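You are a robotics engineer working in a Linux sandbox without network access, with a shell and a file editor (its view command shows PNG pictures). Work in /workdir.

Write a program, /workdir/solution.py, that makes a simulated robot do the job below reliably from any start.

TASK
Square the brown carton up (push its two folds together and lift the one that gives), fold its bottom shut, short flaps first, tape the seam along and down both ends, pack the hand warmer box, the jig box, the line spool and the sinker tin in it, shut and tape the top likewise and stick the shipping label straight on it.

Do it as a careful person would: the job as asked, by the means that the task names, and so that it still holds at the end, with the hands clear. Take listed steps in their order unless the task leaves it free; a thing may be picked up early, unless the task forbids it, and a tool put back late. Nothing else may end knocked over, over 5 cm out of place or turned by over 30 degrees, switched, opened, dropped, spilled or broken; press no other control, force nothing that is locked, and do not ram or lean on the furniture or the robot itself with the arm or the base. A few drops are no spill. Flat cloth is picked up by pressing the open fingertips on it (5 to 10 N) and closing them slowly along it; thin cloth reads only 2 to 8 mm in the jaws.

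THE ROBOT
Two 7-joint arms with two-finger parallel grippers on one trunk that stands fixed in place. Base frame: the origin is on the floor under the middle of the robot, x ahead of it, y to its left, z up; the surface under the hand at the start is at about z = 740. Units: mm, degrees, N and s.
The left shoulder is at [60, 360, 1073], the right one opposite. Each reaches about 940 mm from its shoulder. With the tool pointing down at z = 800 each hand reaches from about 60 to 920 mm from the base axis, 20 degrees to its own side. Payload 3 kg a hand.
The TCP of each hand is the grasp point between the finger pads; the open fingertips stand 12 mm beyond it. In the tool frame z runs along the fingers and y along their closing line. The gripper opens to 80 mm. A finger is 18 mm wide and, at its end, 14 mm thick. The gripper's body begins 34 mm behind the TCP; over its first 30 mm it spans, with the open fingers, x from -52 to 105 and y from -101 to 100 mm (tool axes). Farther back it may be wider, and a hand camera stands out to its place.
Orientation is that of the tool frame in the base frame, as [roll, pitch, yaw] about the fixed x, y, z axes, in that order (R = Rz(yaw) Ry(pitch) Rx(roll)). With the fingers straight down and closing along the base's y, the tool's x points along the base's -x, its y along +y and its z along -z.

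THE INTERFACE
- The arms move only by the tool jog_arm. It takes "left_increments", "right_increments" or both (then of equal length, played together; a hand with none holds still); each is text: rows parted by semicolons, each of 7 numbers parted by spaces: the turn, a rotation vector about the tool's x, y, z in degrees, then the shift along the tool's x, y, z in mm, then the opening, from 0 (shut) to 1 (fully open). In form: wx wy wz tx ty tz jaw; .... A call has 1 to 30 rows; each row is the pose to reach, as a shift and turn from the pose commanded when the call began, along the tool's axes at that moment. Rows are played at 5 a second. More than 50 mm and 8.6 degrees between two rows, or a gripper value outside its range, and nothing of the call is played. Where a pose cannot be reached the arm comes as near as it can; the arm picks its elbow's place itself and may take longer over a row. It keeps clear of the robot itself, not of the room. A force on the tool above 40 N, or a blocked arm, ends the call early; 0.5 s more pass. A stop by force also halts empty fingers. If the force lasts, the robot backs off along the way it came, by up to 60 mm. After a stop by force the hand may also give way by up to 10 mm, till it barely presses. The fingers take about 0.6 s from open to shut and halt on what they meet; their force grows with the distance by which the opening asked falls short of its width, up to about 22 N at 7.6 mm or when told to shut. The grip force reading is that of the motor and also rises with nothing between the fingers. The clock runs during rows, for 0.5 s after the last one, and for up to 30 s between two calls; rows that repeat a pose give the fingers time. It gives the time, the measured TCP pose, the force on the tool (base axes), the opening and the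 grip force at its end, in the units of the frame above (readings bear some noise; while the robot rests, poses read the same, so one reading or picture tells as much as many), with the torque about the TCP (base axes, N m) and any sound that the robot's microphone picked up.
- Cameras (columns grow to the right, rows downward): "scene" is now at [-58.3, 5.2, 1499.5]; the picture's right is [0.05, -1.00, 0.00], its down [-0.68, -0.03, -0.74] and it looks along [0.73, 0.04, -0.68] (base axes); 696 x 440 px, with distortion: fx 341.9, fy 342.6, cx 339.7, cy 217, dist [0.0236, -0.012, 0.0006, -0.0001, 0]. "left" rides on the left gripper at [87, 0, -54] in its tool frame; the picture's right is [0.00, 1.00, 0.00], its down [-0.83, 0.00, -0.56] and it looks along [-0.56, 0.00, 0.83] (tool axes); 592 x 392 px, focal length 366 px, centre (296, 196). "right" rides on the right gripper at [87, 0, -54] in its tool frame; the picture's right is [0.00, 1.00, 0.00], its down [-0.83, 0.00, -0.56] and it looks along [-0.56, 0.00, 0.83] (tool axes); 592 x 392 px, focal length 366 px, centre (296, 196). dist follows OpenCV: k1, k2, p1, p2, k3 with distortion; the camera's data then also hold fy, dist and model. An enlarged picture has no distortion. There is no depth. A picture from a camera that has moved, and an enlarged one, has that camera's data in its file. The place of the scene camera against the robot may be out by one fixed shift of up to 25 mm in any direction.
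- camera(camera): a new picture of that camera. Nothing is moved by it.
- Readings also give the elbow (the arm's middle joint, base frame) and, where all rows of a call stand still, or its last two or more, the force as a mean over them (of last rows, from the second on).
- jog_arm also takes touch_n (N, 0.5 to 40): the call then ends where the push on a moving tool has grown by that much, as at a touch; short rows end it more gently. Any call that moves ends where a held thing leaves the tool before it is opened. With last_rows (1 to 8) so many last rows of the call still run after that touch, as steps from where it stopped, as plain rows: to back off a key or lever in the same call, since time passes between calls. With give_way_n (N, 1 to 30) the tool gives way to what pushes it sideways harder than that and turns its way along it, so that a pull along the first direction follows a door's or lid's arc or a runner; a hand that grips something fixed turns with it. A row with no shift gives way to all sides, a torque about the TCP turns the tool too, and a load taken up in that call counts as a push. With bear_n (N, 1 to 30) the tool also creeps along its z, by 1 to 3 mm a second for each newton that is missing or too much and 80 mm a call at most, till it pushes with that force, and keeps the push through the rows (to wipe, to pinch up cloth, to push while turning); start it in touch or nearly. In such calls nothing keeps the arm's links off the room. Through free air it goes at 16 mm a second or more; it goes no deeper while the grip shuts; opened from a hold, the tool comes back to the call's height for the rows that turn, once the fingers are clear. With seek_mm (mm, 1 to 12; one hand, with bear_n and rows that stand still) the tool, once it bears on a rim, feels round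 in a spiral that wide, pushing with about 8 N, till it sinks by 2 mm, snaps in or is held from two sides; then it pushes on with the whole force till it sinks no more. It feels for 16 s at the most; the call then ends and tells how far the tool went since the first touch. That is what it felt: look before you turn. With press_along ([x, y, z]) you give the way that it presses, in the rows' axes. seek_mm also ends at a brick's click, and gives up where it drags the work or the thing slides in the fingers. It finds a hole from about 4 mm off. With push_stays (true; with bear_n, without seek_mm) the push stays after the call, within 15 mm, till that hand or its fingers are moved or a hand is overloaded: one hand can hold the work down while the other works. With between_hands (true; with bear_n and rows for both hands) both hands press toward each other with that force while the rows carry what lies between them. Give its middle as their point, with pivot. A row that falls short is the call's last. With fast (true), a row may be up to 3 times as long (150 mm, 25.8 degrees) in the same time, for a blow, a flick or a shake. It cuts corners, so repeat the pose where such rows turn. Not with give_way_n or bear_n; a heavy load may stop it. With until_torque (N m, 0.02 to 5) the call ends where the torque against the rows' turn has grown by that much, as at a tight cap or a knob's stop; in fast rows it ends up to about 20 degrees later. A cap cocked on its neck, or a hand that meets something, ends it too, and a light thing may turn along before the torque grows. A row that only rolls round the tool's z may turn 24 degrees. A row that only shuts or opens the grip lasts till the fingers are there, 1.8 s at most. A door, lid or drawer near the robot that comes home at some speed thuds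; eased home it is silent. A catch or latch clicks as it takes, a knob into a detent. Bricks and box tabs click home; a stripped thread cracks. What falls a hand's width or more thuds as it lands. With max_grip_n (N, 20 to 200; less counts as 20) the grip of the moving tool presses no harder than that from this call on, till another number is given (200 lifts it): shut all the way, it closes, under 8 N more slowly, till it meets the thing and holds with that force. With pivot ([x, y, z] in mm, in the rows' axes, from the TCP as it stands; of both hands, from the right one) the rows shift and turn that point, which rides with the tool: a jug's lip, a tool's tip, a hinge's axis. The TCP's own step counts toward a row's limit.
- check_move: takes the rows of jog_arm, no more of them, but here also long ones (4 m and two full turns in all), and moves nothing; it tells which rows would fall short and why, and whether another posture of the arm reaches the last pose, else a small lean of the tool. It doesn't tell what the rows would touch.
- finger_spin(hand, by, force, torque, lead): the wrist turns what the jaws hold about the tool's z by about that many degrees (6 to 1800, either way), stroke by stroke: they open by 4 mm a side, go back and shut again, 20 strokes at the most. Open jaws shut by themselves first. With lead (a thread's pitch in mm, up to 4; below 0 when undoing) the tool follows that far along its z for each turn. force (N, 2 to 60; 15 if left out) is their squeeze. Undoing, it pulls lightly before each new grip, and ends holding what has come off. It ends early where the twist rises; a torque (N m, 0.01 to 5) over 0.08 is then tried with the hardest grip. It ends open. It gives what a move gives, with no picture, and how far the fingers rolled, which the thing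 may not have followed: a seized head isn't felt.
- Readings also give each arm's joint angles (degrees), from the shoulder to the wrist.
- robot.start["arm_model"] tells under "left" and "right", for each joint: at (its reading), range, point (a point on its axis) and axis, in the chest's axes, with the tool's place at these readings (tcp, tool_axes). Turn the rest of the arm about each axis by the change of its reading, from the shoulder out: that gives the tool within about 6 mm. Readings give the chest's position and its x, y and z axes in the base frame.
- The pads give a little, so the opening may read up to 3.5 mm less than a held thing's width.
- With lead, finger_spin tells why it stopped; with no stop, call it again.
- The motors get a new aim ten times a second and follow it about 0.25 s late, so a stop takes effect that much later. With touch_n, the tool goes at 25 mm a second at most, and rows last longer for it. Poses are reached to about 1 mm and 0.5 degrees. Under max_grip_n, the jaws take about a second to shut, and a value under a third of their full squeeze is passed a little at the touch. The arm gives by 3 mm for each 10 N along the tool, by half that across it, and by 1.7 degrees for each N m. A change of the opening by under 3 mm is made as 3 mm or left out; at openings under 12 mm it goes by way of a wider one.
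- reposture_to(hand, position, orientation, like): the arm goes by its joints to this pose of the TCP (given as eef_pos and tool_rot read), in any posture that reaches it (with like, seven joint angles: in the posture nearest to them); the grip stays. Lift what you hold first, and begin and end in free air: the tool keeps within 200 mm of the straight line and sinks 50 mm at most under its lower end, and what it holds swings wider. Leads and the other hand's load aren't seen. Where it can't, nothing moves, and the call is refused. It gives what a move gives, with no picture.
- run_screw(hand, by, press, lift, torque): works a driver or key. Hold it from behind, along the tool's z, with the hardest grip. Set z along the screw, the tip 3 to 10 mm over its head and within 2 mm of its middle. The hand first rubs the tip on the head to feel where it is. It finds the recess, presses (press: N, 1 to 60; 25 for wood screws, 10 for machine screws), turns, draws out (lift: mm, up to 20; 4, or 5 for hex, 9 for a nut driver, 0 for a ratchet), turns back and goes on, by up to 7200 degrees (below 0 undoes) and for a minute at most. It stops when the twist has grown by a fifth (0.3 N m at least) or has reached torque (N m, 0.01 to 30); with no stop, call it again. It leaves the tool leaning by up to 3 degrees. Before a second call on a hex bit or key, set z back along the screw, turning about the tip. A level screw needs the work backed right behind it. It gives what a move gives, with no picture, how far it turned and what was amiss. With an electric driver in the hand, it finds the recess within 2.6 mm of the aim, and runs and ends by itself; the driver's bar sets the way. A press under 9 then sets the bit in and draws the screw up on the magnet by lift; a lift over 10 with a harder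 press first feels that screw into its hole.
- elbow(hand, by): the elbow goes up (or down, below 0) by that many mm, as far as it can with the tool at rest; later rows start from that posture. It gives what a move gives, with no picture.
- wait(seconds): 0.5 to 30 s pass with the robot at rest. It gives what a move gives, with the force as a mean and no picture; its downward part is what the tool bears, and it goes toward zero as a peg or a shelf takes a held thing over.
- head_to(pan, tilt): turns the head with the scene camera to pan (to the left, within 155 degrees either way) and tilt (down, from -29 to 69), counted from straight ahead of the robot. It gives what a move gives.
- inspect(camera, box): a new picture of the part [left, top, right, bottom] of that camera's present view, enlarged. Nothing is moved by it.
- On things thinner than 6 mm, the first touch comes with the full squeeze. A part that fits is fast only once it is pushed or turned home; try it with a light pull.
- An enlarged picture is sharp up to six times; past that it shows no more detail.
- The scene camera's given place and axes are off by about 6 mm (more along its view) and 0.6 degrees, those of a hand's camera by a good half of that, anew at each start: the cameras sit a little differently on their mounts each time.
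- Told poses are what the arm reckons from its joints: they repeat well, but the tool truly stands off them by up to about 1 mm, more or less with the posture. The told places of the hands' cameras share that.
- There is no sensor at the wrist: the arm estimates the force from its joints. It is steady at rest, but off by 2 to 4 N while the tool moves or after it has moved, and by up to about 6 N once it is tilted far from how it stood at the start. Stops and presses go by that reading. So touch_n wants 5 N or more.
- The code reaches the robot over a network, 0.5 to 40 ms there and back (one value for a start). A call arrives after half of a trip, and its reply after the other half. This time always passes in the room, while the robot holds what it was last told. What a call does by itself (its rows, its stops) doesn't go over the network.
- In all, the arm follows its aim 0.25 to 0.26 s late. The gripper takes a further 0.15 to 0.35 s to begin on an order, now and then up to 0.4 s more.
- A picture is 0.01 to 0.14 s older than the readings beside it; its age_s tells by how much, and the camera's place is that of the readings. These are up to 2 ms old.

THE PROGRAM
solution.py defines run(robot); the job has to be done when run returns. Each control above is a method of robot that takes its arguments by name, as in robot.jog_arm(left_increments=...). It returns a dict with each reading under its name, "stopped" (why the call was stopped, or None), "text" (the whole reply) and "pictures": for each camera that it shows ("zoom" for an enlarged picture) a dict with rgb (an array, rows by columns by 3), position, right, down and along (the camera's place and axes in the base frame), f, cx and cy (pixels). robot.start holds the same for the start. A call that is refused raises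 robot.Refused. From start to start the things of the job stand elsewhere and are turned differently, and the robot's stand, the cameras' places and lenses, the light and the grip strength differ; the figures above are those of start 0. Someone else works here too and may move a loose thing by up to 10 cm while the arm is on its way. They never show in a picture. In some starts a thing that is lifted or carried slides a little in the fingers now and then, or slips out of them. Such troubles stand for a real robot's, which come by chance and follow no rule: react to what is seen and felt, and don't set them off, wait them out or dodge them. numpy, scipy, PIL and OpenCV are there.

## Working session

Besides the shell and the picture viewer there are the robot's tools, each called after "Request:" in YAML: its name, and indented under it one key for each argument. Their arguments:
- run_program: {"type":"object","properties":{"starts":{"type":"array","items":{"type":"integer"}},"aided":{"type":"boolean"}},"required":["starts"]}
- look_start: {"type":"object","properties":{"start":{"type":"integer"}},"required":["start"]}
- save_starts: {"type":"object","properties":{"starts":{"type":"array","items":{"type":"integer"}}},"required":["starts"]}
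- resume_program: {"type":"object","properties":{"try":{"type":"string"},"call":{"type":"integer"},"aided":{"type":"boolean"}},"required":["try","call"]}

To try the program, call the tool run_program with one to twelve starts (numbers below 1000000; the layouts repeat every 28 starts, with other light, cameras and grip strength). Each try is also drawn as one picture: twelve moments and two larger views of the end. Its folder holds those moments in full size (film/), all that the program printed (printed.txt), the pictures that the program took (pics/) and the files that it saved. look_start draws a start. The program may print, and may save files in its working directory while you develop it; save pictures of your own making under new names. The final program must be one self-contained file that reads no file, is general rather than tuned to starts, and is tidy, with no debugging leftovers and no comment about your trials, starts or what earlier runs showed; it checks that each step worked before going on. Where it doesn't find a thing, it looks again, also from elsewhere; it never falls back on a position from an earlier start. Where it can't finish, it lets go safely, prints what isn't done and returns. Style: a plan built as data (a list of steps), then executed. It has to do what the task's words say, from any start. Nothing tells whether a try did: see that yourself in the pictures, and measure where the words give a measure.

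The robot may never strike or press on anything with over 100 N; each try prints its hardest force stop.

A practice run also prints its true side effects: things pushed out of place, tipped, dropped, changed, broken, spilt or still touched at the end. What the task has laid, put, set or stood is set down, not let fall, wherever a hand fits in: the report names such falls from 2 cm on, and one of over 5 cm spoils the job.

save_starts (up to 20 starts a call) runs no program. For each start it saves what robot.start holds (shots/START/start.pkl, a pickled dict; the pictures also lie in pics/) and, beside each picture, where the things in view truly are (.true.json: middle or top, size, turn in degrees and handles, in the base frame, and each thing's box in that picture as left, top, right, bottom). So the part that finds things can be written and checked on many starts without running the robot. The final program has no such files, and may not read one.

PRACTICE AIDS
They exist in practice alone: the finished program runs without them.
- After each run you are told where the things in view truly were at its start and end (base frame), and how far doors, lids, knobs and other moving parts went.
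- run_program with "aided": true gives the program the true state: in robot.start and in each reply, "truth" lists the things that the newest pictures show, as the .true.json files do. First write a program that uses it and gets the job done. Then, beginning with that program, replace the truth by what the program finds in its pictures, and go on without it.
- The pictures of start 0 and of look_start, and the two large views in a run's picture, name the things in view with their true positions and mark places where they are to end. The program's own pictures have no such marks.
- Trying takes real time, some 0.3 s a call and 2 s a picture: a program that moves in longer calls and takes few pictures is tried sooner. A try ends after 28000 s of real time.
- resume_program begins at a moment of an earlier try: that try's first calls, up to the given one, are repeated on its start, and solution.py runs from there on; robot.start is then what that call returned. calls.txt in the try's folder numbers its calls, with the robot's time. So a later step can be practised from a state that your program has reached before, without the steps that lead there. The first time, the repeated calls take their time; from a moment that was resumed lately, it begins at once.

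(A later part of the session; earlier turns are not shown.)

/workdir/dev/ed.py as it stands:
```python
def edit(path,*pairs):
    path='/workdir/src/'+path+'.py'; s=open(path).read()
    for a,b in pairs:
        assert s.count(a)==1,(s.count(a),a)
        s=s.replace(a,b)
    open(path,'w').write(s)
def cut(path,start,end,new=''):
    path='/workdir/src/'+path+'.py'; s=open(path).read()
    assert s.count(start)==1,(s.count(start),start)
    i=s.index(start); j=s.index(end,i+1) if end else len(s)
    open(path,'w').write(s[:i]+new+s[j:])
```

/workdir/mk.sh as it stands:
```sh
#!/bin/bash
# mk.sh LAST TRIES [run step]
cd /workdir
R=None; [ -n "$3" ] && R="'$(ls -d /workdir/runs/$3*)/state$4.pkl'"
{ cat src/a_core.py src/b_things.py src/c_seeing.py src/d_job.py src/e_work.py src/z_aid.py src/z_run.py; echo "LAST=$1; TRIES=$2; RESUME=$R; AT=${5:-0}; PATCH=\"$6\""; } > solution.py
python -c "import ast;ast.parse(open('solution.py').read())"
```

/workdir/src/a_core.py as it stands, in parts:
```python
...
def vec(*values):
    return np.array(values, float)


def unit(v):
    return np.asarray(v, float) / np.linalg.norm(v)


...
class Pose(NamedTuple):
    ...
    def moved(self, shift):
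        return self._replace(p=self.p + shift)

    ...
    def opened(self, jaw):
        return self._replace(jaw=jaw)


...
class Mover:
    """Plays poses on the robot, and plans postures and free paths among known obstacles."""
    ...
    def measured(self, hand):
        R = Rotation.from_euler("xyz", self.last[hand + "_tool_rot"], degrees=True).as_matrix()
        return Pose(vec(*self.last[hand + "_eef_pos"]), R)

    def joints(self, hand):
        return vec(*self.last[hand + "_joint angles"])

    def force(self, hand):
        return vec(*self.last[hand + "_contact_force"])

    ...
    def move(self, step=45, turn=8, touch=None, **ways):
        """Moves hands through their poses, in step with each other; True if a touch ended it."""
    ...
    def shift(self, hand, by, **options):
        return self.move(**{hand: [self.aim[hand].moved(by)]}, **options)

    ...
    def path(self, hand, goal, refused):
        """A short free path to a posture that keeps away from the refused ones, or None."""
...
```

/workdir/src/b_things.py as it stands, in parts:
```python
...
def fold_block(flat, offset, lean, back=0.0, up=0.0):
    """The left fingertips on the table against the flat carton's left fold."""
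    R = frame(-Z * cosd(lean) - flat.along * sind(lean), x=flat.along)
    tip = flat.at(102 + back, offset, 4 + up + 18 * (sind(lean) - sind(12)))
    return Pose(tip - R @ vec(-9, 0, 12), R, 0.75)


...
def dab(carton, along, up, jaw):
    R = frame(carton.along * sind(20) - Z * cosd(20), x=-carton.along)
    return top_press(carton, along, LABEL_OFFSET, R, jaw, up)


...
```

Request:
resume_program:
  try: "082_start49"
  call: 596

```text
start 49: the program ran to its end; ended at 1047 s after 25 calls; force stops 0; side effects: line spool was let fall 2 cm into its place; sinker tin was let fall 3 cm into its place; picture: runs/083_start49/film.png
truly, at the start (base frame, mm): brown carton middle [700.0, -125.0, 742.0], turned -90.0 degrees; hand warmer box middle [655.0, 124.0, 757.0], turned 45.0 degrees; brown carton inside top [655.0, -125.0, 818.0], turned -90.0 degrees; jig box middle [666.0, 28.0, 753.0], turned 3.0 degrees; line spool middle [575.0, 276.0, 752.0], turned 67.0 degrees; sinker tin middle [688.0, 278.0, 754.0], turned -10.0 degrees; shipping label middle [795.0, 92.0, 815.0], turned -100.0 degrees; brown carton front bottom flap middle [611.0, -125.0, 742.0], turned to 0.0 degrees (shut 90.0, open 0.0); brown carton left bottom flap middle [615.0, -100.0, 748.0], turned to 0.0 degrees (shut 90.0, open 0.0); brown carton back bottom flap middle [611.0, -275.0, 751.0], turned to 0.0 degrees (shut 90.0, open 0.0); brown carton right bottom flap middle [615.0, -300.0, 744.0], turned to -0.0 degrees (shut 90.0, open 0.0); brown carton left wall middle [700.0, -100.0, 748.0], turned to 2.0 degrees (shut 90.0, open 0.0); brown carton back wall middle [700.0, -275.0, 751.0], turned to 178.0 degrees (shut 90.0, open 0.0); brown carton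 left top flap middle [785.0, -100.0, 748.0], turned to 0.0 degrees (shut 90.0, open 0.0); brown carton front top flap middle [789.0, -125.0, 742.0], turned to 0.0 degrees (shut 90.0, open 0.0); brown carton back top flap middle [789.0, -275.0, 751.0], turned to 0.0 degrees (shut 90.0, open 0.0)
truly, at the end (base frame, mm): brown carton middle [705.0, -18.0, 792.0], turned -61.0 degrees; hand warmer box middle [621.0, 8.0, 764.0], turned -135.0 degrees; jig box middle [656.0, -119.0, 760.0], turned 42.0 degrees; line spool middle [598.0, -72.0, 758.0], turned 130.0 degrees; sinker tin middle [685.0, -37.0, 759.0], turned -132.0 degrees; shipping label middle [615.0, -72.0, 845.0], turned 29.0 degrees; brown carton left top flap middle [607.0, -1.0, 839.0], turned to 89.9 degrees (shut 90.0, open 0.0); brown carton back top flap middle [605.0, -76.0, 843.0], turned to 90.2 degrees (shut 90.0, open 0.0); brown carton front top flap middle [671.0, -37.0, 843.0], turned to 90.2 degrees (shut 90.0, open 0.0); brown carton left wall middle [588.0, 33.0, 792.0], turned to 89.5 degrees (shut 90.0, open 0.0); brown carton back wall middle [571.0, -94.0, 792.0], turned to 90.5 degrees (shut 90.0, open 0.0); brown carton right top flap middle [669.0, -112.0, 839.0], turned to 89.9 degrees (shut 90.0, open 0.0); brown carton left bottom flap middle [607.0, -1.0, 745.0], turned to 89.7 degrees (shut 90.0, open 0.0); brown carton front bottom flap middle [671.0, -37.0, 742.0], turned to 90.0 degrees (shut 90.0, open 0.0); brown carton right wall middle [688.0, -145.0, 792.0], turned to 89.5 degrees (shut 90.0, open 0.0); label feeder middle [821.0, 87.0, 777.0], turned -100.0 degrees
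truly, parts that move: brown carton front bottom flap turns from 90 (shut) to 0 (open) degrees: 0 at the start, 0 to 90.3 on the way, 90 at the end; brown carton left bottom flap turns from 90 (shut) to 0 (open) degrees: 0 at the start, 0 to 142.3 on the way, 89.7 at the end; brown carton back bottom flap turns from 90 (shut) to 0 (open) degrees: 0 at the start, -2.9 to 90.3 on the way, 90 at the end; brown carton right bottom flap turns from 90 (shut) to 0 (open) degrees: -0 at the start, -0 to 140.3 on the way, 89.7 at the end; brown carton left wall turns from 90 (shut) to 0 (open) degrees: 2 at the start, 2 to 135.1 on the way, 89.5 at the end; brown carton back wall turns from 90 (shut) to 0 (open) degrees: 178 at the start, 45 to 178 on the way, 90.5 at the end; brown carton left top flap turns from 90 (shut) to 0 (open) degrees: 0 at the start, -80.6 to 138.7 on the way, 89.9 at the end; brown carton front top flap turns from 90 (shut) to 0 (open) degrees: 0 at the start, -84.7 to 90.3 on the way, 90.2 at the end
[ 636. -110.  873.] [ 0.48 -0.88  0.  ] [ -2.1  55.3  48.7  92.  -49.3  35.9   2.5] [-1.5  1.7  0. ] right [ 705. -235. 1011.]
52 4 [ 636.  -110.2  863.4] [ 0.2  1.2 -0.7] [ -1.5  56.1  47.8  91.7 -49.7  35.1   2.7] [355.0, 306.9, 1203.0]
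52 -3 [ 636.2 -110.2  860. ] [-1.   1.9  5.4] [ -1.3  56.3  47.4  91.6 -49.9  34.7   2.8] [355.0, 305.9, 1202.0]
35 4 [627.4 -95.8 863.2] [-0.1  0.8 -0.6] [ -3.7  53.8  47.8  96.  -49.7  33.2   3.2] [350.8, 316.9, 1214.9]
35 -3 [627.6 -94.8 860. ] [-0.8  3.5  6.6] [ -3.5  54.   47.4  95.9 -49.9  32.8   3.2] [352.0, 317.1, 1212.9]
18 4 [619.7 -80.3 863.2] [-1.2  0.4 -0.3] [ -6.6  52.3  48.8  99.8 -51.   31.9   4.1] [349.0, 331.0, 1223.1]
18 -3 [619.9 -80.4 860.1] [-2.5  1.5  7.2] [ -6.3  52.6  48.4  99.7 -51.2  31.5   4.2] [349.1, 330.0, 1220.9]
0 4 [610.5 -64.6 863.1] [-0.6  0.7  0.2] [ -8.8  50.1  48.8 104.  -50.9  29.9   4.3] [343.0, 340.8, 1233.9]
0 -3 [610.4 -64.5 859.7] [-2.5  2.   6.4] [ -8.5  50.3  48.4 103.9 -51.2  29.6   4.4] [344.0, 339.8, 1233.1]
-18 4 [602.1 -48.9 863.8] [1.5 1.4 0.2] [-11.   47.9  49.  107.9 -50.8  28.1   4.4] [338.1, 351.1, 1245.0]
-18 -3 [601.9 -49.4 859.9] [1.1 2.2 7.1] [-11.4  48.9  49.5 107.6 -52.5  28.3   5.2] [339.9, 353.0, 1240.1]
-35 4 [593.8 -33.8 863.3] [-0.1  0.4  0. ] [-13.8  46.6  50.  111.2 -52.1  26.9   5. ] [332.9, 362.3, 1251.9]
-35 -3 [593.9 -33.9 859.7] [-0.9  1.3  8. ] [-13.5  46.9  49.5 111.1 -52.3  26.5   5.2] [334.2, 361.0, 1250.0]
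-52 4 [585.5 -19.2 862.8] [-2.   1.1  1.1] [-15.9  44.7  50.2 114.6 -51.9  25.2   4.8] [327.0, 370.0, 1261.0]
-52 -3 [585.6 -19.3 859.1] [-2.6  1.9  9.6] [-15.4  44.9  49.5 114.4 -52.3  24.8   5.1] [327.9, 368.8, 1258.9]
```

```bash
cd /workdir; cat > dev/old/x7.py <<'E'

def run(robot):
    m=Mover(robot); h='left'
    p=m.aim[h]; along=unit(vec(*p.R[:2,2],0))
    p=p.opened(0.0)
    for rep,ups in enumerate([(14,4,-3,-3,-3,14)]*4+[(10,4,0,-3,-3,-3,10)]*4):
        rows=[p.moved(along*(a-52)+Z*(up-14)) for a in (52,35,18,0,-18,-35,-52) for up in ups]
        try: m.move(left=rows); print(rep,'ok',m.joints(h))
        except Trouble as t: print(rep,m.last['stopped'],m.measured(h).p,m.force(h),m.joints(h)); m.shift(h,Z*10)
        m.move(left=[p])
E
cat src/a_core.py dev/old/x7.py > solution.py
```

```text
(no output)
```

Request:
resume_program:
  try: "082_start49"
  call: 596

```text
start 49: the program ran to its end; ended at 1112 s after 25 calls; force stops 2, the hardest at 40 N; side effects: line spool was let fall 2 cm into its place; sinker tin was let fall 3 cm into its place; picture: runs/084_start49/film.png
truly, at the start (base frame, mm): brown carton middle [700.0, -125.0, 742.0], turned -90.0 degrees; hand warmer box middle [655.0, 124.0, 757.0], turned 45.0 degrees; brown carton inside top [655.0, -125.0, 818.0], turned -90.0 degrees; jig box middle [666.0, 28.0, 753.0], turned 3.0 degrees; line spool middle [575.0, 276.0, 752.0], turned 67.0 degrees; sinker tin middle [688.0, 278.0, 754.0], turned -10.0 degrees; shipping label middle [795.0, 92.0, 815.0], turned -100.0 degrees; brown carton front bottom flap middle [611.0, -125.0, 742.0], turned to 0.0 degrees (shut 90.0, open 0.0); brown carton left bottom flap middle [615.0, -100.0, 748.0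], turned to 0.0 degrees (shut 90.0, open 0.0); brown carton back bottom flap middle [611.0, -275.0, 751.0], turned to 0.0 degrees (shut 90.0, open 0.0); brown carton right bottom flap middle [615.0, -300.0, 744.0], turned to -0.0 degrees (shut 90.0, open 0.0); brown carton left wall middle [700.0, -100.0, 748.0], turned to 2.0 degrees (shut 90.0, open 0.0); brown carton back wall middle [700.0, -275.0, 751.0], turned to 178.0 degrees (shut 90.0, open 0.0); brown carton left top flap middle [785.0, -100.0, 748.0], turned to 0.0 degrees (shut 90.0, open 0.0); brown carton front top flap middle [789.0, -125.0, 742.0], turned to 0.0 degrees (shut 90.0, open 0.0); brown carton back top flap middle [789.0, -275.0, 751.0], turned to 0.0 degrees (shut 90.0, open 0.0)
truly, at the end (base frame, mm): brown carton middle [707.0, -22.0, 792.0], turned -60.0 degrees; jig box middle [660.0, -124.0, 760.0], turned 42.0 degrees; shipping label middle [618.0, -77.0, 845.0], turned 30.0 degrees; brown carton right top flap middle [673.0, -116.0, 839.0], turned to 89.9 degrees (shut 90.0, open 0.0); brown carton back top flap middle [608.0, -81.0, 843.0], turned to 90.2 degrees (shut 90.0, open 0.0); brown carton front top flap middle [674.0, -41.0, 843.0], turned to 90.1 degrees (shut 90.0, open 0.0); brown carton back wall middle [575.0, -100.0, 792.0], turned to 90.6 degrees (shut 90.0, open 0.0); brown carton right wall middle [692.0, -149.0, 792.0], turned to 89.4 degrees (shut 90.0, open 0.0); brown carton left top flap middle [610.0, -6.0, 839.0], turned to 89.9 degrees (shut 90.0, open 0.0); brown carton left wall middle [590.0, 27.0, 792.0], turned to 89.4 degrees (shut 90.0, open 0.0); label feeder middle [821.0, 87.0, 777.0], turned -100.0 degrees; blue tape gun middle [731.0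, -492.0, 769.0], turned 20.0 degrees; leaflet middle [1073.0, -286.0, 873.0], turned -80.0 degrees
truly, parts that move: brown carton front bottom flap turns from 90 (shut) to 0 (open) degrees: 0 at the start, 0 to 0 on the way, 0 at the end; brown carton left bottom flap turns from 90 (shut) to 0 (open) degrees: 0 at the start, 0 to 0 on the way, 0 at the end; brown carton back bottom flap turns from 90 (shut) to 0 (open) degrees: 0 at the start, 0 to 0 on the way, 0 at the end; brown carton right bottom flap turns from 90 (shut) to 0 (open) degrees: -0 at the start, -0 to -0 on the way, -0 at the end; brown carton left wall turns from 90 (shut) to 0 (open) degrees: 2 at the start, 2 to 89.5 on the way, 89.4 at the end; brown carton back wall turns from 90 (shut) to 0 (open) degrees: 178 at the start, 90.5 to 178 on the way, 90.6 at the end; brown carton left top flap turns from 90 (shut) to 0 (open) degrees: 0 at the start, 0 to 90 on the way, 89.9 at the end; brown carton front top flap turns from 90 (shut) to 0 (open) degrees: 0 at the start, 0 to 90.3 on the way, 90.1 at the end
0 ok [-17.3  44.1  52.  114.9 -51.6  26.4   4.6]
1 stopped in row 28 (left hand): the force on the tool passed its limit at 40 N (the readings are from after the stop); the commanded pose is now the measured one [602.4 -48.4 859.9] [-0.2  1.4  1.3] [-11.1  48.5  49.  107.7 -51.7  28.1   4.8]
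2 ok [-17.   44.   51.7 114.8 -51.1  26.3   4.4]
3 stopped in row 4 (left hand): the force on the tool passed its limit at 40 N (the readings are from after the stop); the commanded pose is now the measured one [593.8 -33.4 860.1] [-1.6  1.2  0.8] [-13.1  46.4  49.  111.3 -51.5  26.3   4.7]
4 ok [-15.5  43.4  49.8 114.9 -49.7  25.    3.6]
5 ok [-16.2  44.   50.7 114.7 -51.   25.6   4.3]
6 ok [-15.6  43.5  50.  114.9 -49.9  25.2   3.7]
7 ok [-15.6  43.6  50.1 114.7 -50.   25.3   3.8]
```

```bash
cd /workdir; python - <<'E'
import sys; sys.path.insert(0,'dev')
from ed import edit
edit('b_things',("for up in (14, 4, -3, -3, -3, 14)])","for up in (11, 5, 2, -0.5, -3, -3, -3, 11)])"),
("            dict(left=[fold_block(flat, offset, 12)], step=4)]","            dict(left=[fold_block(flat, offset, 12)], step=2)]"),
('''{helper: [dab(carton, -42, 25, 0.45)], "step": 25}, {helper: [dab(carton, -42, -3, 0.45)], "step": 4},''',
 '''{helper: [dab(carton, -42, 25, 0.45)], "step": 25}, {helper: [dab(carton, -42, -3, 0.45)], "step": 3},'''))
E
./mk.sh 99 8
```

```text
(no output)
```

Request:
run_program:
  starts: [56,57,58,59,60,61,62,63,64,65,66,67]
  aided: true

```text
start 56: the program ran to its end; ended at 1088 s after 629 calls; force stops 0; side effects: sinker tin was let fall 2 cm into its place; picture: runs/085_start56/film.png
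truly, at the start (base frame, mm): brown carton middle [750.0, -175.0, 742.0], turned -90.0 degrees; hand warmer box middle [611.0, 194.0, 757.0], turned 17.0 degrees; brown carton inside top [705.0, -175.0, 818.0], turned -90.0 degrees; jig box middle [848.0, 223.0, 753.0], turned -110.0 degrees; line spool middle [742.0, 150.0, 752.0], turned -27.0 degrees; sinker tin middle [672.0, -3.0, 754.0], turned -27.0 degrees; shipping label middle [858.0, 48.0, 815.0], turned -84.0 degrees; brown carton back bottom flap middle [661.0, -325.0, 751.0], turned to 0.0 degrees (shut 90.0, open 0.0); brown carton right bottom flap middle [665.0, -350.0, 744.0], turned to -0.0 degrees (shut 90.0, open 0.0); brown carton front bottom flap middle [661.0, -175.0, 742.0], turned to 0.0 degrees (shut 90.0, open 0.0); brown carton back wall middle [750.0, -325.0, 751.0], turned to 178.0 degrees (shut 90.0, open 0.0); brown carton left bottom flap middle [665.0, -150.0, 748.0], turned to 0.0 degrees (shut 90.0, open 0.0); brown carton left wall middle [750.0, -150.0, 748.0], turned to 2.0 degrees (shut 90.0, open 0.0); brown carton back top flap middle [839.0, -325.0, 751.0], turned to 0.0 degrees (shut 90.0, open 0.0); brown carton front top flap middle [839.0, -175.0, 742.0], turned to 0.0 degrees (shut 90.0, open 0.0)
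truly, at the end (base frame, mm): brown carton middle [790.0, -102.0, 792.0], turned -61.0 degrees; shipping label middle [746.0, -122.0, 845.0], turned -151.0 degrees
truly, parts that move: brown carton back bottom flap turns from 90 (shut) to 0 (open) degrees: 0 at the start, -3 to 90.3 on the way, 90 at the end; brown carton right bottom flap turns from 90 (shut) to 0 (open) degrees: -0 at the start, -0 to 143 on the way, 89.7 at the end; brown carton front bottom flap turns from 90 (shut) to 0 (open) degrees: 0 at the start, 0 to 90.3 on the way, 90 at the end; brown carton back wall turns from 90 (shut) to 0 (open) degrees: 178 at the start, 45 to 178 on the way, 90.7 at the end; brown carton left bottom flap turns from 90 (shut) to 0 (open) degrees: 0 at the start, 0 to 144.3 on the way, 89.7 at the end; brown carton left wall turns from 90 (shut) to 0 (open) degrees: 2 at the start, 2 to 135.1 on the way, 89.3 at the end; brown carton back top flap turns from 90 (shut) to 0 (open) degrees: 0 at the start, -87 to 90.3 on the way, 90 at the end; brown carton front top flap turns from 90 (shut) to 0 (open) degrees: 0 at the start, -84 to 90.3 on the way, 90.2 at the end
0@0; 1@31 [670. -60.] 122; 2@31; 3@124; 4@145; 5@165; drift 1 1.4 -0.7 -0.0 -0.2 -0.5 -0.5 -0.4 -7.6 -0.4 cccoff 0/48 -0/48 6@180 snap; 7@252; 8@280; 9@301; 10@320; 11@336; 12@368; 13@398; 14@427; 15@457; 16@475; drift 0 1.6 0.1 0.0 -0.1 -0.9 -0.4 0.1 -7.0 0.1 cccoff -1/47 0/48 17@488 snap; label [ 9.4 -2.5 -0.4 10.1] 0.7 0.0 stuck (array([-3.3,  2.6]), np.float64(-0.4)) 18@561; 19@628;

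start 57: the program ran to its end; ended at 1100 s after 639 calls; force stops 0; side effects: hand warmer box was let fall 2 cm into its place; line spool was let fall 3 cm into its place; picture: runs/085_start57/film.png
truly, at the start (base frame, mm): brown carton middle [720.0, -202.0, 742.0], turned -100.0 degrees; hand warmer box middle [801.0, 170.0, 757.0], turned 7.0 degrees; brown carton inside top [677.0, -194.0, 818.0], turned -100.0 degrees; jig box middle [557.0, -24.0, 753.0], turned -173.0 degrees; line spool middle [656.0, 239.0, 752.0], turned -60.0 degrees; sinker tin middle [668.0, 32.0, 754.0], turned 74.0 degrees; shipping label middle [840.0, -2.0, 815.0], turned -76.0 degrees; brown carton back bottom flap middle [606.0, -334.0, 751.0], turned to 0.0 degrees (shut 90.0, open 0.0); brown carton right bottom flap middle [606.0, -359.0, 744.0], turned to -0.0 degrees (shut 90.0, open 0.0); brown carton back wall middle [694.0, -350.0, 751.0], turned to 178.0 degrees (shut 90.0, open 0.0); brown carton back top flap middle [781.0, -366.0, 751.0], turned to 0.0 degrees (shut 90.0, open 0.0); brown carton front bottom flap middle [633.0, -187.0, 742.0], turned to 0.0 degrees (shut 90.0, open 0.0); brown carton left bottom flap middle [641.0, -163.0, 748.0], turned to 0.0 degrees (shut 90.0, open 0.0); brown carton left wall middle [725.0, -178.0, 748.0], turned to 2.0 degrees (shut 90.0, open 0.0); blue tape gun middle [746.0, -576.0, 769.0], turned 4.0 degrees; brown carton front top flap middle [808.0, -218.0, 742.0], turned to 0.0 degrees (shut 90.0, open 0.0)
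truly, at the end (base frame, mm): brown carton middle [777.0, -166.0, 792.0], turned -61.0 degrees; shipping label middle [736.0, -189.0, 845.0], turned -151.0 degrees
truly, parts that move: brown carton back bottom flap turns from 90 (shut) to 0 (open) degrees: 0 at the start, -2.9 to 90.3 on the way, 90 at the end; brown carton right bottom flap turns from 90 (shut) to 0 (open) degrees: -0 at the start, -0 to 147.4 on the way, 89.7 at the end; brown carton back wall turns from 90 (shut) to 0 (open) degrees: 178 at the start, 45 to 178 on the way, 90.7 at the end; brown carton back top flap turns from 90 (shut) to 0 (open) degrees: 0 at the start, -86.8 to 90.3 on the way, 90 at the end; brown carton front bottom flap turns from 90 (shut) to 0 (open) degrees: 0 at the start, 0 to 90.3 on the way, 90 at the end; brown carton left bottom flap turns from 90 (shut) to 0 (open) degrees: 0 at the start, 0 to 142.2 on the way, 89.7 at the end; brown carton left wall turns from 90 (shut) to 0 (open) degrees: 2 at the start, 2 to 135.1 on the way, 89.3 at the end; brown carton front top flap turns from 90 (shut) to 0 (open) degrees: 0 at the start, -86.6 to 90.3 on the way, 90.2 at the end
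0@0; 1@31 [630. -60.] 120; square the carton up: stopped in row 3 (left hand): the held thing left the tool; the commanded pose is now the measured one
   at #42
rests 3004/0.72/0.00 2424/0.77/0.01 2@31; 3@138; 4@159; 5@179; drift 1 -0.1 -0.5 0.0 -0.3 -0.2 -0.8 0.2 -7.0 0.0 ccccoff -2/48 -3/47 6@192 snap; 7@264; 8@291; 9@312; 10@330; 11@346; 12@378; 13@408; 14@436; 15@468; 16@486; drift 1 0.2 -0.4 -0.1 -0.1 -0.7 -0.4 -0.1 -6.8 -0.1 cccoff -1/47 -2/47 17@499 snap; label [ 8.5 -0.8 -0.1  9.9] 0.71 0.01 stuck (array([-1.2,  1.3]), np.float64(0.1)) 18@570; 19@638;

start 58: the program ran to its end; ended at 1083 s after 625 calls; force stops 0; side effects: hand warmer box was let fall 2 cm into its place; jig box was let fall 3 cm into its place; sinker tin was let fall 2 cm into its place; picture: runs/085_start58/film.png
truly, at the start (base frame, mm): brown carton middle [700.0, -175.0, 742.0], turned -90.0 degrees; hand warmer box middle [741.0, 0.0, 757.0], turned -15.0 degrees; brown carton inside top [655.0, -175.0, 818.0], turned -90.0 degrees; jig box middle [578.0, -2.0, 753.0], turned -19.0 degrees; line spool middle [732.0, 141.0, 752.0], turned 130.0 degrees; sinker tin middle [624.0, 101.0, 754.0], turned -124.0 degrees; shipping label middle [880.0, 47.0, 815.0], turned -60.0 degrees; brown carton back bottom flap middle [611.0, -325.0, 751.0], turned to 0.0 degrees (shut 90.0, open 0.0); brown carton right bottom flap middle [615.0, -350.0, 744.0], turned to -0.0 degrees (shut 90.0, open 0.0); brown carton back wall middle [700.0, -325.0, 751.0], turned to 178.0 degrees (shut 90.0, open 0.0); brown carton front bottom flap middle [611.0, -175.0, 742.0], turned to 0.0 degrees (shut 90.0, open 0.0); brown carton left bottom flap middle [615.0, -150.0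, 748.0], turned to 0.0 degrees (shut 90.0, open 0.0); brown carton back top flap middle [789.0, -325.0, 751.0], turned to 0.0 degrees (shut 90.0, open 0.0); blue tape gun middle [763.0, -527.0, 769.0], turned 26.0 degrees; brown carton left wall middle [700.0, -150.0, 748.0], turned to 2.0 degrees (shut 90.0, open 0.0); label feeder middle [902.0, 60.0, 777.0], turned -60.0 degrees
truly, at the end (base frame, mm): brown carton middle [745.0, -192.0, 792.0], turned -70.0 degrees; shipping label middle [702.0, -204.0, 845.0], turned -160.0 degrees
truly, parts that move: brown carton back bottom flap turns from 90 (shut) to 0 (open) degrees: 0 at the start, -2.9 to 90.3 on the way, 90 at the end; brown carton right bottom flap turns from 90 (shut) to 0 (open) degrees: -0 at the start, -0 to 139.5 on the way, 89.7 at the end; brown carton back wall turns from 90 (shut) to 0 (open) degrees: 178 at the start, 45 to 178 on the way, 90.3 at the end; brown carton front bottom flap turns from 90 (shut) to 0 (open) degrees: 0 at the start, 0 to 90.3 on the way, 90 at the end; brown carton left bottom flap turns from 90 (shut) to 0 (open) degrees: 0 at the start, 0 to 138.9 on the way, 89.7 at the end; brown carton back top flap turns from 90 (shut) to 0 (open) degrees: 0 at the start, -86.5 to 90.3 on the way, 90 at the end; brown carton left wall turns from 90 (shut) to 0 (open) degrees: 2 at the start, 2 to 135.1 on the way, 89.7 at the end; brown carton front top flap turns from 90 (shut) to 0 (open) degrees: 0 at the start, -85 to 90.3 on the way, 90.2 at the end
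0@0; 1@31 [630. -60.] 120; 2@31; 3@123; 4@144; 5@164; drift 1 1.2 -1.1 0.1 -0.1 -0.9 -0.5 0.1 -7.8 -0.5 cccoff -2/47 -4/48 6@177 snap; 7@249; 8@276; 9@297; 10@315; 11@331; 12@365; 13@394; 14@422; 15@452; 16@470; drift 1 1.1 -1.9 -0.2 0.0 -0.8 -0.4 -0.2 -7.5 -0.3 cccoff -2/48 -2/47 17@483 snap; label [ 9.7 -3.1  0.   7.7] 0.7 0.01 stuck (array([1.1, 3.5]), np.float64(0.1)) 18@556; 19@624;

start 59: the program ran to its end; ended at 1150 s after 683 calls; force stops 0; side effects: hand warmer box was let fall 2 cm into its place; line spool was let fall 3 cm into its place; picture: runs/085_start59/film.png
truly, at the start (base frame, mm): brown carton middle [680.0, -193.0, 742.0], turned -91.0 degrees; hand warmer box middle [614.0, -12.0, 757.0], turned -22.0 degrees; brown carton inside top [635.0, -192.0, 818.0], turned -91.0 degrees; jig box middle [824.0, 158.0, 753.0], turned -8.0 degrees; line spool middle [620.0, 108.0, 752.0], turned -127.0 degrees; sinker tin middle [563.0, 214.0, 754.0], turned -3.0 degrees; shipping label middle [887.0, 15.0, 815.0], turned -76.0 degrees; brown carton back bottom flap middle [589.0, -341.0, 751.0], turned to 0.0 degrees (shut 90.0, open 0.0); brown carton front bottom flap middle [591.0, -191.0, 742.0], turned to 0.0 degrees (shut 90.0, open 0.0); brown carton left bottom flap middle [595.0, -166.0, 748.0], turned to 0.0 degrees (shut 90.0, open 0.0); brown carton back wall middle [678.0, -343.0, 751.0], turned to 178.0 degrees (shut 90.0, open 0.0); brown carton left wall middle [680.0, -167.0, 748.0], turned to 2.0 degrees (shut 90.0, open 0.0); brown carton back top flap middle [766.0, -344.0, 751.0], turned to 0.0 degrees (shut 90.0, open 0.0); brown carton left top flap middle [765.0, -169.0, 748.0], turned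 to 0.0 degrees (shut 90.0, open 0.0); brown carton front top flap middle [768.0, -194.0, 742.0], turned to 0.0 degrees (shut 90.0, open 0.0)
truly, at the end (base frame, mm): brown carton middle [709.0, -155.0, 792.0], turned -61.0 degrees; shipping label middle [669.0, -175.0, 845.0], turned -151.0 degrees
truly, parts that move: brown carton back bottom flap turns from 90 (shut) to 0 (open) degrees: 0 at the start, -2.9 to 90.3 on the way, 90 at the end; brown carton front bottom flap turns from 90 (shut) to 0 (open) degrees: 0 at the start, 0 to 90.3 on the way, 90 at the end; brown carton left bottom flap turns from 90 (shut) to 0 (open) degrees: 0 at the start, 0 to 141.9 on the way, 89.7 at the end; brown carton back wall turns from 90 (shut) to 0 (open) degrees: 178 at the start, 45 to 178 on the way, 90.4 at the end; brown carton left wall turns from 90 (shut) to 0 (open) degrees: 2 at the start, 2 to 135.1 on the way, 89.6 at the end; brown carton back top flap turns from 90 (shut) to 0 (open) degrees: 0 at the start, -86.7 to 90.3 on the way, 90 at the end; brown carton left top flap turns from 90 (shut) to 0 (open) degrees: 0 at the start, -80.1 to 138.6 on the way, 89.9 at the end; brown carton front top flap turns from 90 (shut) to 0 (open) degrees: 0 at the start, -85.5 to 90.3 on the way, 90.2 at the end
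0@0; 1@31 [630. -60.] 120; square the carton up: stopped in row 4 (left hand): the held thing left the tool; the commanded pose is now the measured one
   at #57
rests 5017/0.54/0.00 3869/0.56/0.02 2324/0.49/0.15 2@31; 3@115; 4@136; 5@156; tape the bottom: stopped in row 4 (right hand): the held thing left the tool; the commanded pose is now the measured one
   at #180
rests 15514/0.91/0.00 10971/0.70/0.04 8602/0.68/0.13 11548/0.75/0.05 drift 1 -0.9 -1.4 0.0 0.0 -1.5 -1.4 -1.2 -9.5 -1.2 cccoff 0/47 -2/48 6@169 snap; 7@267; 8@294; 9@315; 10@333; 11@349; 12@380; 13@408; 14@436; 15@468; 16@486; tape the top: stopped in row 4 (right hand): the held thing left the tool; the commanded pose is now the measured one
   at #509
rests 15474/0.90/0.00 10639/0.69/0.04 8304/0.58/0.19 11257/0.74/0.05 drift 1 0.3 -1.2 -0.1 0.0 -1.6 -2.3 -2.0 -9.4 -0.6 ccccoff -1/47 -1/47 17@499 snap; label [10.3  0.2 -0.1  7.3] 0.7 0.02 stuck (array([-0.1,  3.8]), np.float64(-0.1)) 18@596; 19@682;

start 60: the program ran to its end; ended at 971 s after 596 calls; force stops 0; side effects: hand warmer box was let fall 2 cm into its place; jig box was let fall 2 cm into its place; sinker tin was let fall 3 cm into its place; picture: runs/085_start60/film.png
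truly, at the start (base frame, mm): brown carton middle [700.0, -225.0, 742.0], turned -90.0 degrees; hand warmer box middle [580.0, 122.0, 757.0], turned 11.0 degrees; brown carton inside top [655.0, -225.0, 818.0], turned -90.0 degrees; jig box middle [649.0, -49.0, 753.0], turned -124.0 degrees; line spool middle [784.0, 137.0, 752.0], turned 129.0 degrees; sinker tin middle [675.0, 191.0, 754.0], turned 10.0 degrees; shipping label middle [839.0, -30.0, 815.0], turned -77.0 degrees; brown carton back bottom flap middle [611.0, -375.0, 751.0], turned to 0.0 degrees (shut 90.0, open 0.0); brown carton front bottom flap middle [611.0, -225.0, 742.0], turned to 0.0 degrees (shut 90.0, open 0.0); brown carton left bottom flap middle [615.0, -200.0, 748.0], turned to 0.0 degrees (shut 90.0, open 0.0); brown carton back wall middle [700.0, -375.0, 751.0], turned to 178.0 degrees (shut 90.0, open 0.0); brown carton left wall middle [700.0, -200.0, 748.0], turned to 2.0 degrees (shut 90.0, open 0.0); brown carton back top flap middle [789.0, -375.0, 751.0], turned to 0.0 degrees (shut 90.0, open 0.0); brown carton left top flap middle [785.0, -200.0, 748.0], turned to 0.0 degrees (shut 90.0, open 0.0); brown carton front top flap middle [789.0, -225.0, 742.0], turned to 0.0 degrees (shut 90.0, open 0.0); blue tape gun middle [808.0, -571.0, 769.0], turned 33.0 degrees
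truly, at the end (base frame, mm): brown carton middle [694.0, -22.0, 792.0], turned -59.0 degrees; hand warmer box middle [610.0, -2.0, 764.0], turned 49.0 degrees; brown carton inside top [628.0, -61.0, 748.0], turned -59.0 degrees; jig box middle [649.0, -124.0, 760.0], turned -134.0 degrees; line spool middle [585.0, -76.0, 758.0], turned -175.0 degrees; sinker tin middle [674.0, -42.0, 759.0], turned -110.0 degrees; shipping label middle [839.0, -30.0, 815.0], turned -77.0 degrees
truly, parts that move: brown carton back bottom flap turns from 90 (shut) to 0 (open) degrees: 0 at the start, -2.9 to 90.3 on the way, 90 at the end; brown carton front bottom flap turns from 90 (shut) to 0 (open) degrees: 0 at the start, 0 to 90.3 on the way, 90 at the end; brown carton left bottom flap turns from 90 (shut) to 0 (open) degrees: 0 at the start, 0 to 144.1 on the way, 89.7 at the end; brown carton back wall turns from 90 (shut) to 0 (open) degrees: 178 at the start, 45 to 178 on the way, 90.8 at the end; brown carton left wall turns from 90 (shut) to 0 (open) degrees: 2 at the start, 2 to 135.1 on the way, 89.2 at the end; brown carton back top flap turns from 90 (shut) to 0 (open) degrees: 0 at the start, -86.2 to 90 on the way, 53.1 at the end; brown carton left top flap turns from 90 (shut) to 0 (open) degrees: 0 at the start, -80.4 to 138.7 on the way, 87.7 at the end; brown carton front top flap turns from 90 (shut) to 0 (open) degrees: 0 at the start, -85.6 to 89.3 on the way, 52.5 at the end
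0@0; 1@31 [630. -60.] 120; 2@31; 3@126; 4@147; 5@167; drift 3 0.2 -1.6 -0.0 -0.1 -0.5 -0.8 -0.6 -10.0 0.1 cccoff 0/47 -2/48 6@180 snap; 7@254; 8@281; 9@302; 10@320; 11@336; 12@370; 13@398; 14@426; 15@456; 16@474; tape the top: stopped (right hand): the held thing left the tool; the commanded pose is now the measured one
   at #505
rests 14681/0.95/0.00 13406/0.82/0.05 12385/0.80/0.07 12193/0.80/0.09 tape the top: stopped (right hand): the held thing left the tool; the commanded pose is now the measured one
   at #557
rests 15494/0.83/0.01 15294/0.88/0.02 14663/0.72/0.04 15895/0.77/0.02 tape the top: the tape gun lies where the hand can't get at it
   at #574
tape the top: the tape gun lies where the hand can't get at it
   at #580
tape the top: the tape gun lies where the hand can't get at it
   at #584
tape the top: the tape gun lies where the hand can't get at it
   at #588
tape the top: the tape gun lies where the hand can't get at it
   at #592
tape the top: the tape gun lies where the hand can't get at it
   at #596

start 61: the program ran to its end; ended at 1108 s after 647 calls; force stops 0; side effects: line spool was let fall 3 cm into its place; sinker tin was let fall 2 cm into its place; picture: runs/085_start61/film.png
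truly, at the start (base frame, mm): brown carton middle [700.0, -275.0, 742.0], turned -90.0 degrees; hand warmer box middle [671.0, 143.0, 757.0], turned 179.0 degrees; brown carton inside top [655.0, -275.0, 818.0], turned -90.0 degrees; jig box middle [562.0, -116.0, 753.0], turned -97.0 degrees; line spool middle [578.0, 75.0, 752.0], turned 61.0 degrees; sinker tin middle [748.0, -6.0, 754.0], turned 147.0 degrees; shipping label middle [878.0, -162.0, 815.0], turned -89.0 degrees; brown carton back bottom flap middle [611.0, -425.0, 751.0], turned to 0.0 degrees (shut 90.0, open 0.0); brown carton front bottom flap middle [611.0, -275.0, 742.0], turned to 0.0 degrees (shut 90.0, open 0.0); brown carton left bottom flap middle [615.0, -250.0, 748.0], turned to 0.0 degrees (shut 90.0, open 0.0); brown carton right bottom flap middle [615.0, -450.0, 744.0], turned to -0.0 degrees (shut 90.0, open 0.0); brown carton back wall middle [700.0, -425.0, 751.0], turned to 178.0 degrees (shut 90.0, open 0.0); brown carton left wall middle [700.0, -250.0, 748.0], turned to 2.0 degrees (shut 90.0, open 0.0)
truly, at the end (base frame, mm): brown carton middle [693.0, 16.0, 792.0], turned -60.0 degrees; hand warmer box middle [611.0, 36.0, 764.0], turned -131.0 degrees; brown carton inside top [627.0, -23.0, 748.0], turned -60.0 degrees; jig box middle [643.0, -80.0, 760.0], turned 46.0 degrees; line spool middle [582.0, -35.0, 758.0], turned 118.0 degrees; sinker tin middle [672.0, -5.0, 759.0], turned 23.0 degrees; shipping label middle [605.0, -41.0, 845.0], turned 30.0 degrees
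truly, parts that move: brown carton back bottom flap turns from 90 (shut) to 0 (open) degrees: 0 at the start, -2.9 to 90.3 on the way, 90 at the end; brown carton front bottom flap turns from 90 (shut) to 0 (open) degrees: 0 at the start, 0 to 90.3 on the way, 90 at the end; brown carton left bottom flap turns from 90 (shut) to 0 (open) degrees: 0 at the start, 0 to 141.8 on the way, 89.7 at the end; brown carton right bottom flap turns from 90 (shut) to 0 (open) degrees: -0 at the start, -0 to 140.7 on the way, 89.7 at the end; brown carton back wall turns from 90 (shut) to 0 (open) degrees: 178 at the start, 45 to 178 on the way, 90.3 at the end; brown carton left wall turns from 90 (shut) to 0 (open) degrees: 2 at the start, 2 to 135.1 on the way, 89.7 at the end; brown carton left top flap turns from 90 (shut) to 0 (open) degrees: 0 at the start, -80.2 to 136.6 on the way, 89.9 at the end; brown carton front top flap turns from 90 (shut) to 0 (open) degrees: 0 at the start, -84.2 to 90.3 on the way, 90.2 at the end
0@0; 1@32 [630. -60.] 120; 2@32; 3@144; 4@165; 5@185; drift 1 0.1 push 11 -1.6 -0.7 -0.2 -0.6 -0.5 -0.1 -8.4 -0.4 cccoff 0/48 1/49 6@198 snap; 7@269; 8@296; 9@317; 10@335; 11@350; 12@384; 13@413; 14@442; 15@472; 16@489; drift 0 -0.8 -2.8 -1.0 -0.1 -0.7 -0.3 -0.4 -8.8 -0.6 cccoff 0/47 0/47 17@505 snap; label [10.   0.7 -0.3  6.2] 0.68 0.03 stuck (array([ 3.5, -3.9]), np.float64(0.1)) 18@574; 19@646;

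start 62: the program ran to its end; ended at 1019 s after 600 calls; force stops 0; side effects: hand warmer box was let fall 2 cm into its place; jig box was let fall 2 cm into its place; picture: runs/085_start62/film.png
truly, at the start (base frame, mm): brown carton middle [700.0, -125.0, 742.0], turned -90.0 degrees; hand warmer box middle [706.0, 147.0, 757.0], turned -56.0 degrees; brown carton inside top [655.0, -125.0, 818.0], turned -90.0 degrees; jig box middle [605.0, 282.0, 753.0], turned 141.0 degrees; line spool middle [577.0, 178.0, 752.0], turned -171.0 degrees; sinker tin middle [710.0, 272.0, 754.0], turned -8.0 degrees; shipping label middle [851.0, 89.0, 815.0], turned -100.0 degrees; brown carton back bottom flap middle [611.0, -275.0, 751.0], turned to 0.0 degrees (shut 90.0, open 0.0); brown carton front bottom flap middle [611.0, -125.0, 742.0], turned to 0.0 degrees (shut 90.0, open 0.0); brown carton left bottom flap middle [615.0, -100.0, 748.0], turned to 0.0 degrees (shut 90.0, open 0.0); brown carton back wall middle [700.0, -275.0, 751.0], turned to 178.0 degrees (shut 90.0, open 0.0); brown carton left wall middle [700.0, -100.0, 748.0], turned to 2.0 degrees (shut 90.0, open 0.0); brown carton back top flap middle [789.0, -275.0, 751.0], turned to 0.0 degrees (shut 90.0, open 0.0); brown carton left top flap middle [785.0, -100.0, 748.0], turned to 0.0 degrees (shut 90.0, open 0.0); brown carton front top flap middle [789.0, -125.0, 742.0], turned to 0.0 degrees (shut 90.0, open 0.0); blue tape gun middle [749.0, -461.0, 769.0], turned 6.0 degrees
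truly, at the end (base frame, mm): brown carton middle [686.0, -26.0, 792.0], turned -61.0 degrees; shipping label middle [646.0, -50.0, 845.0], turned -151.0 degrees
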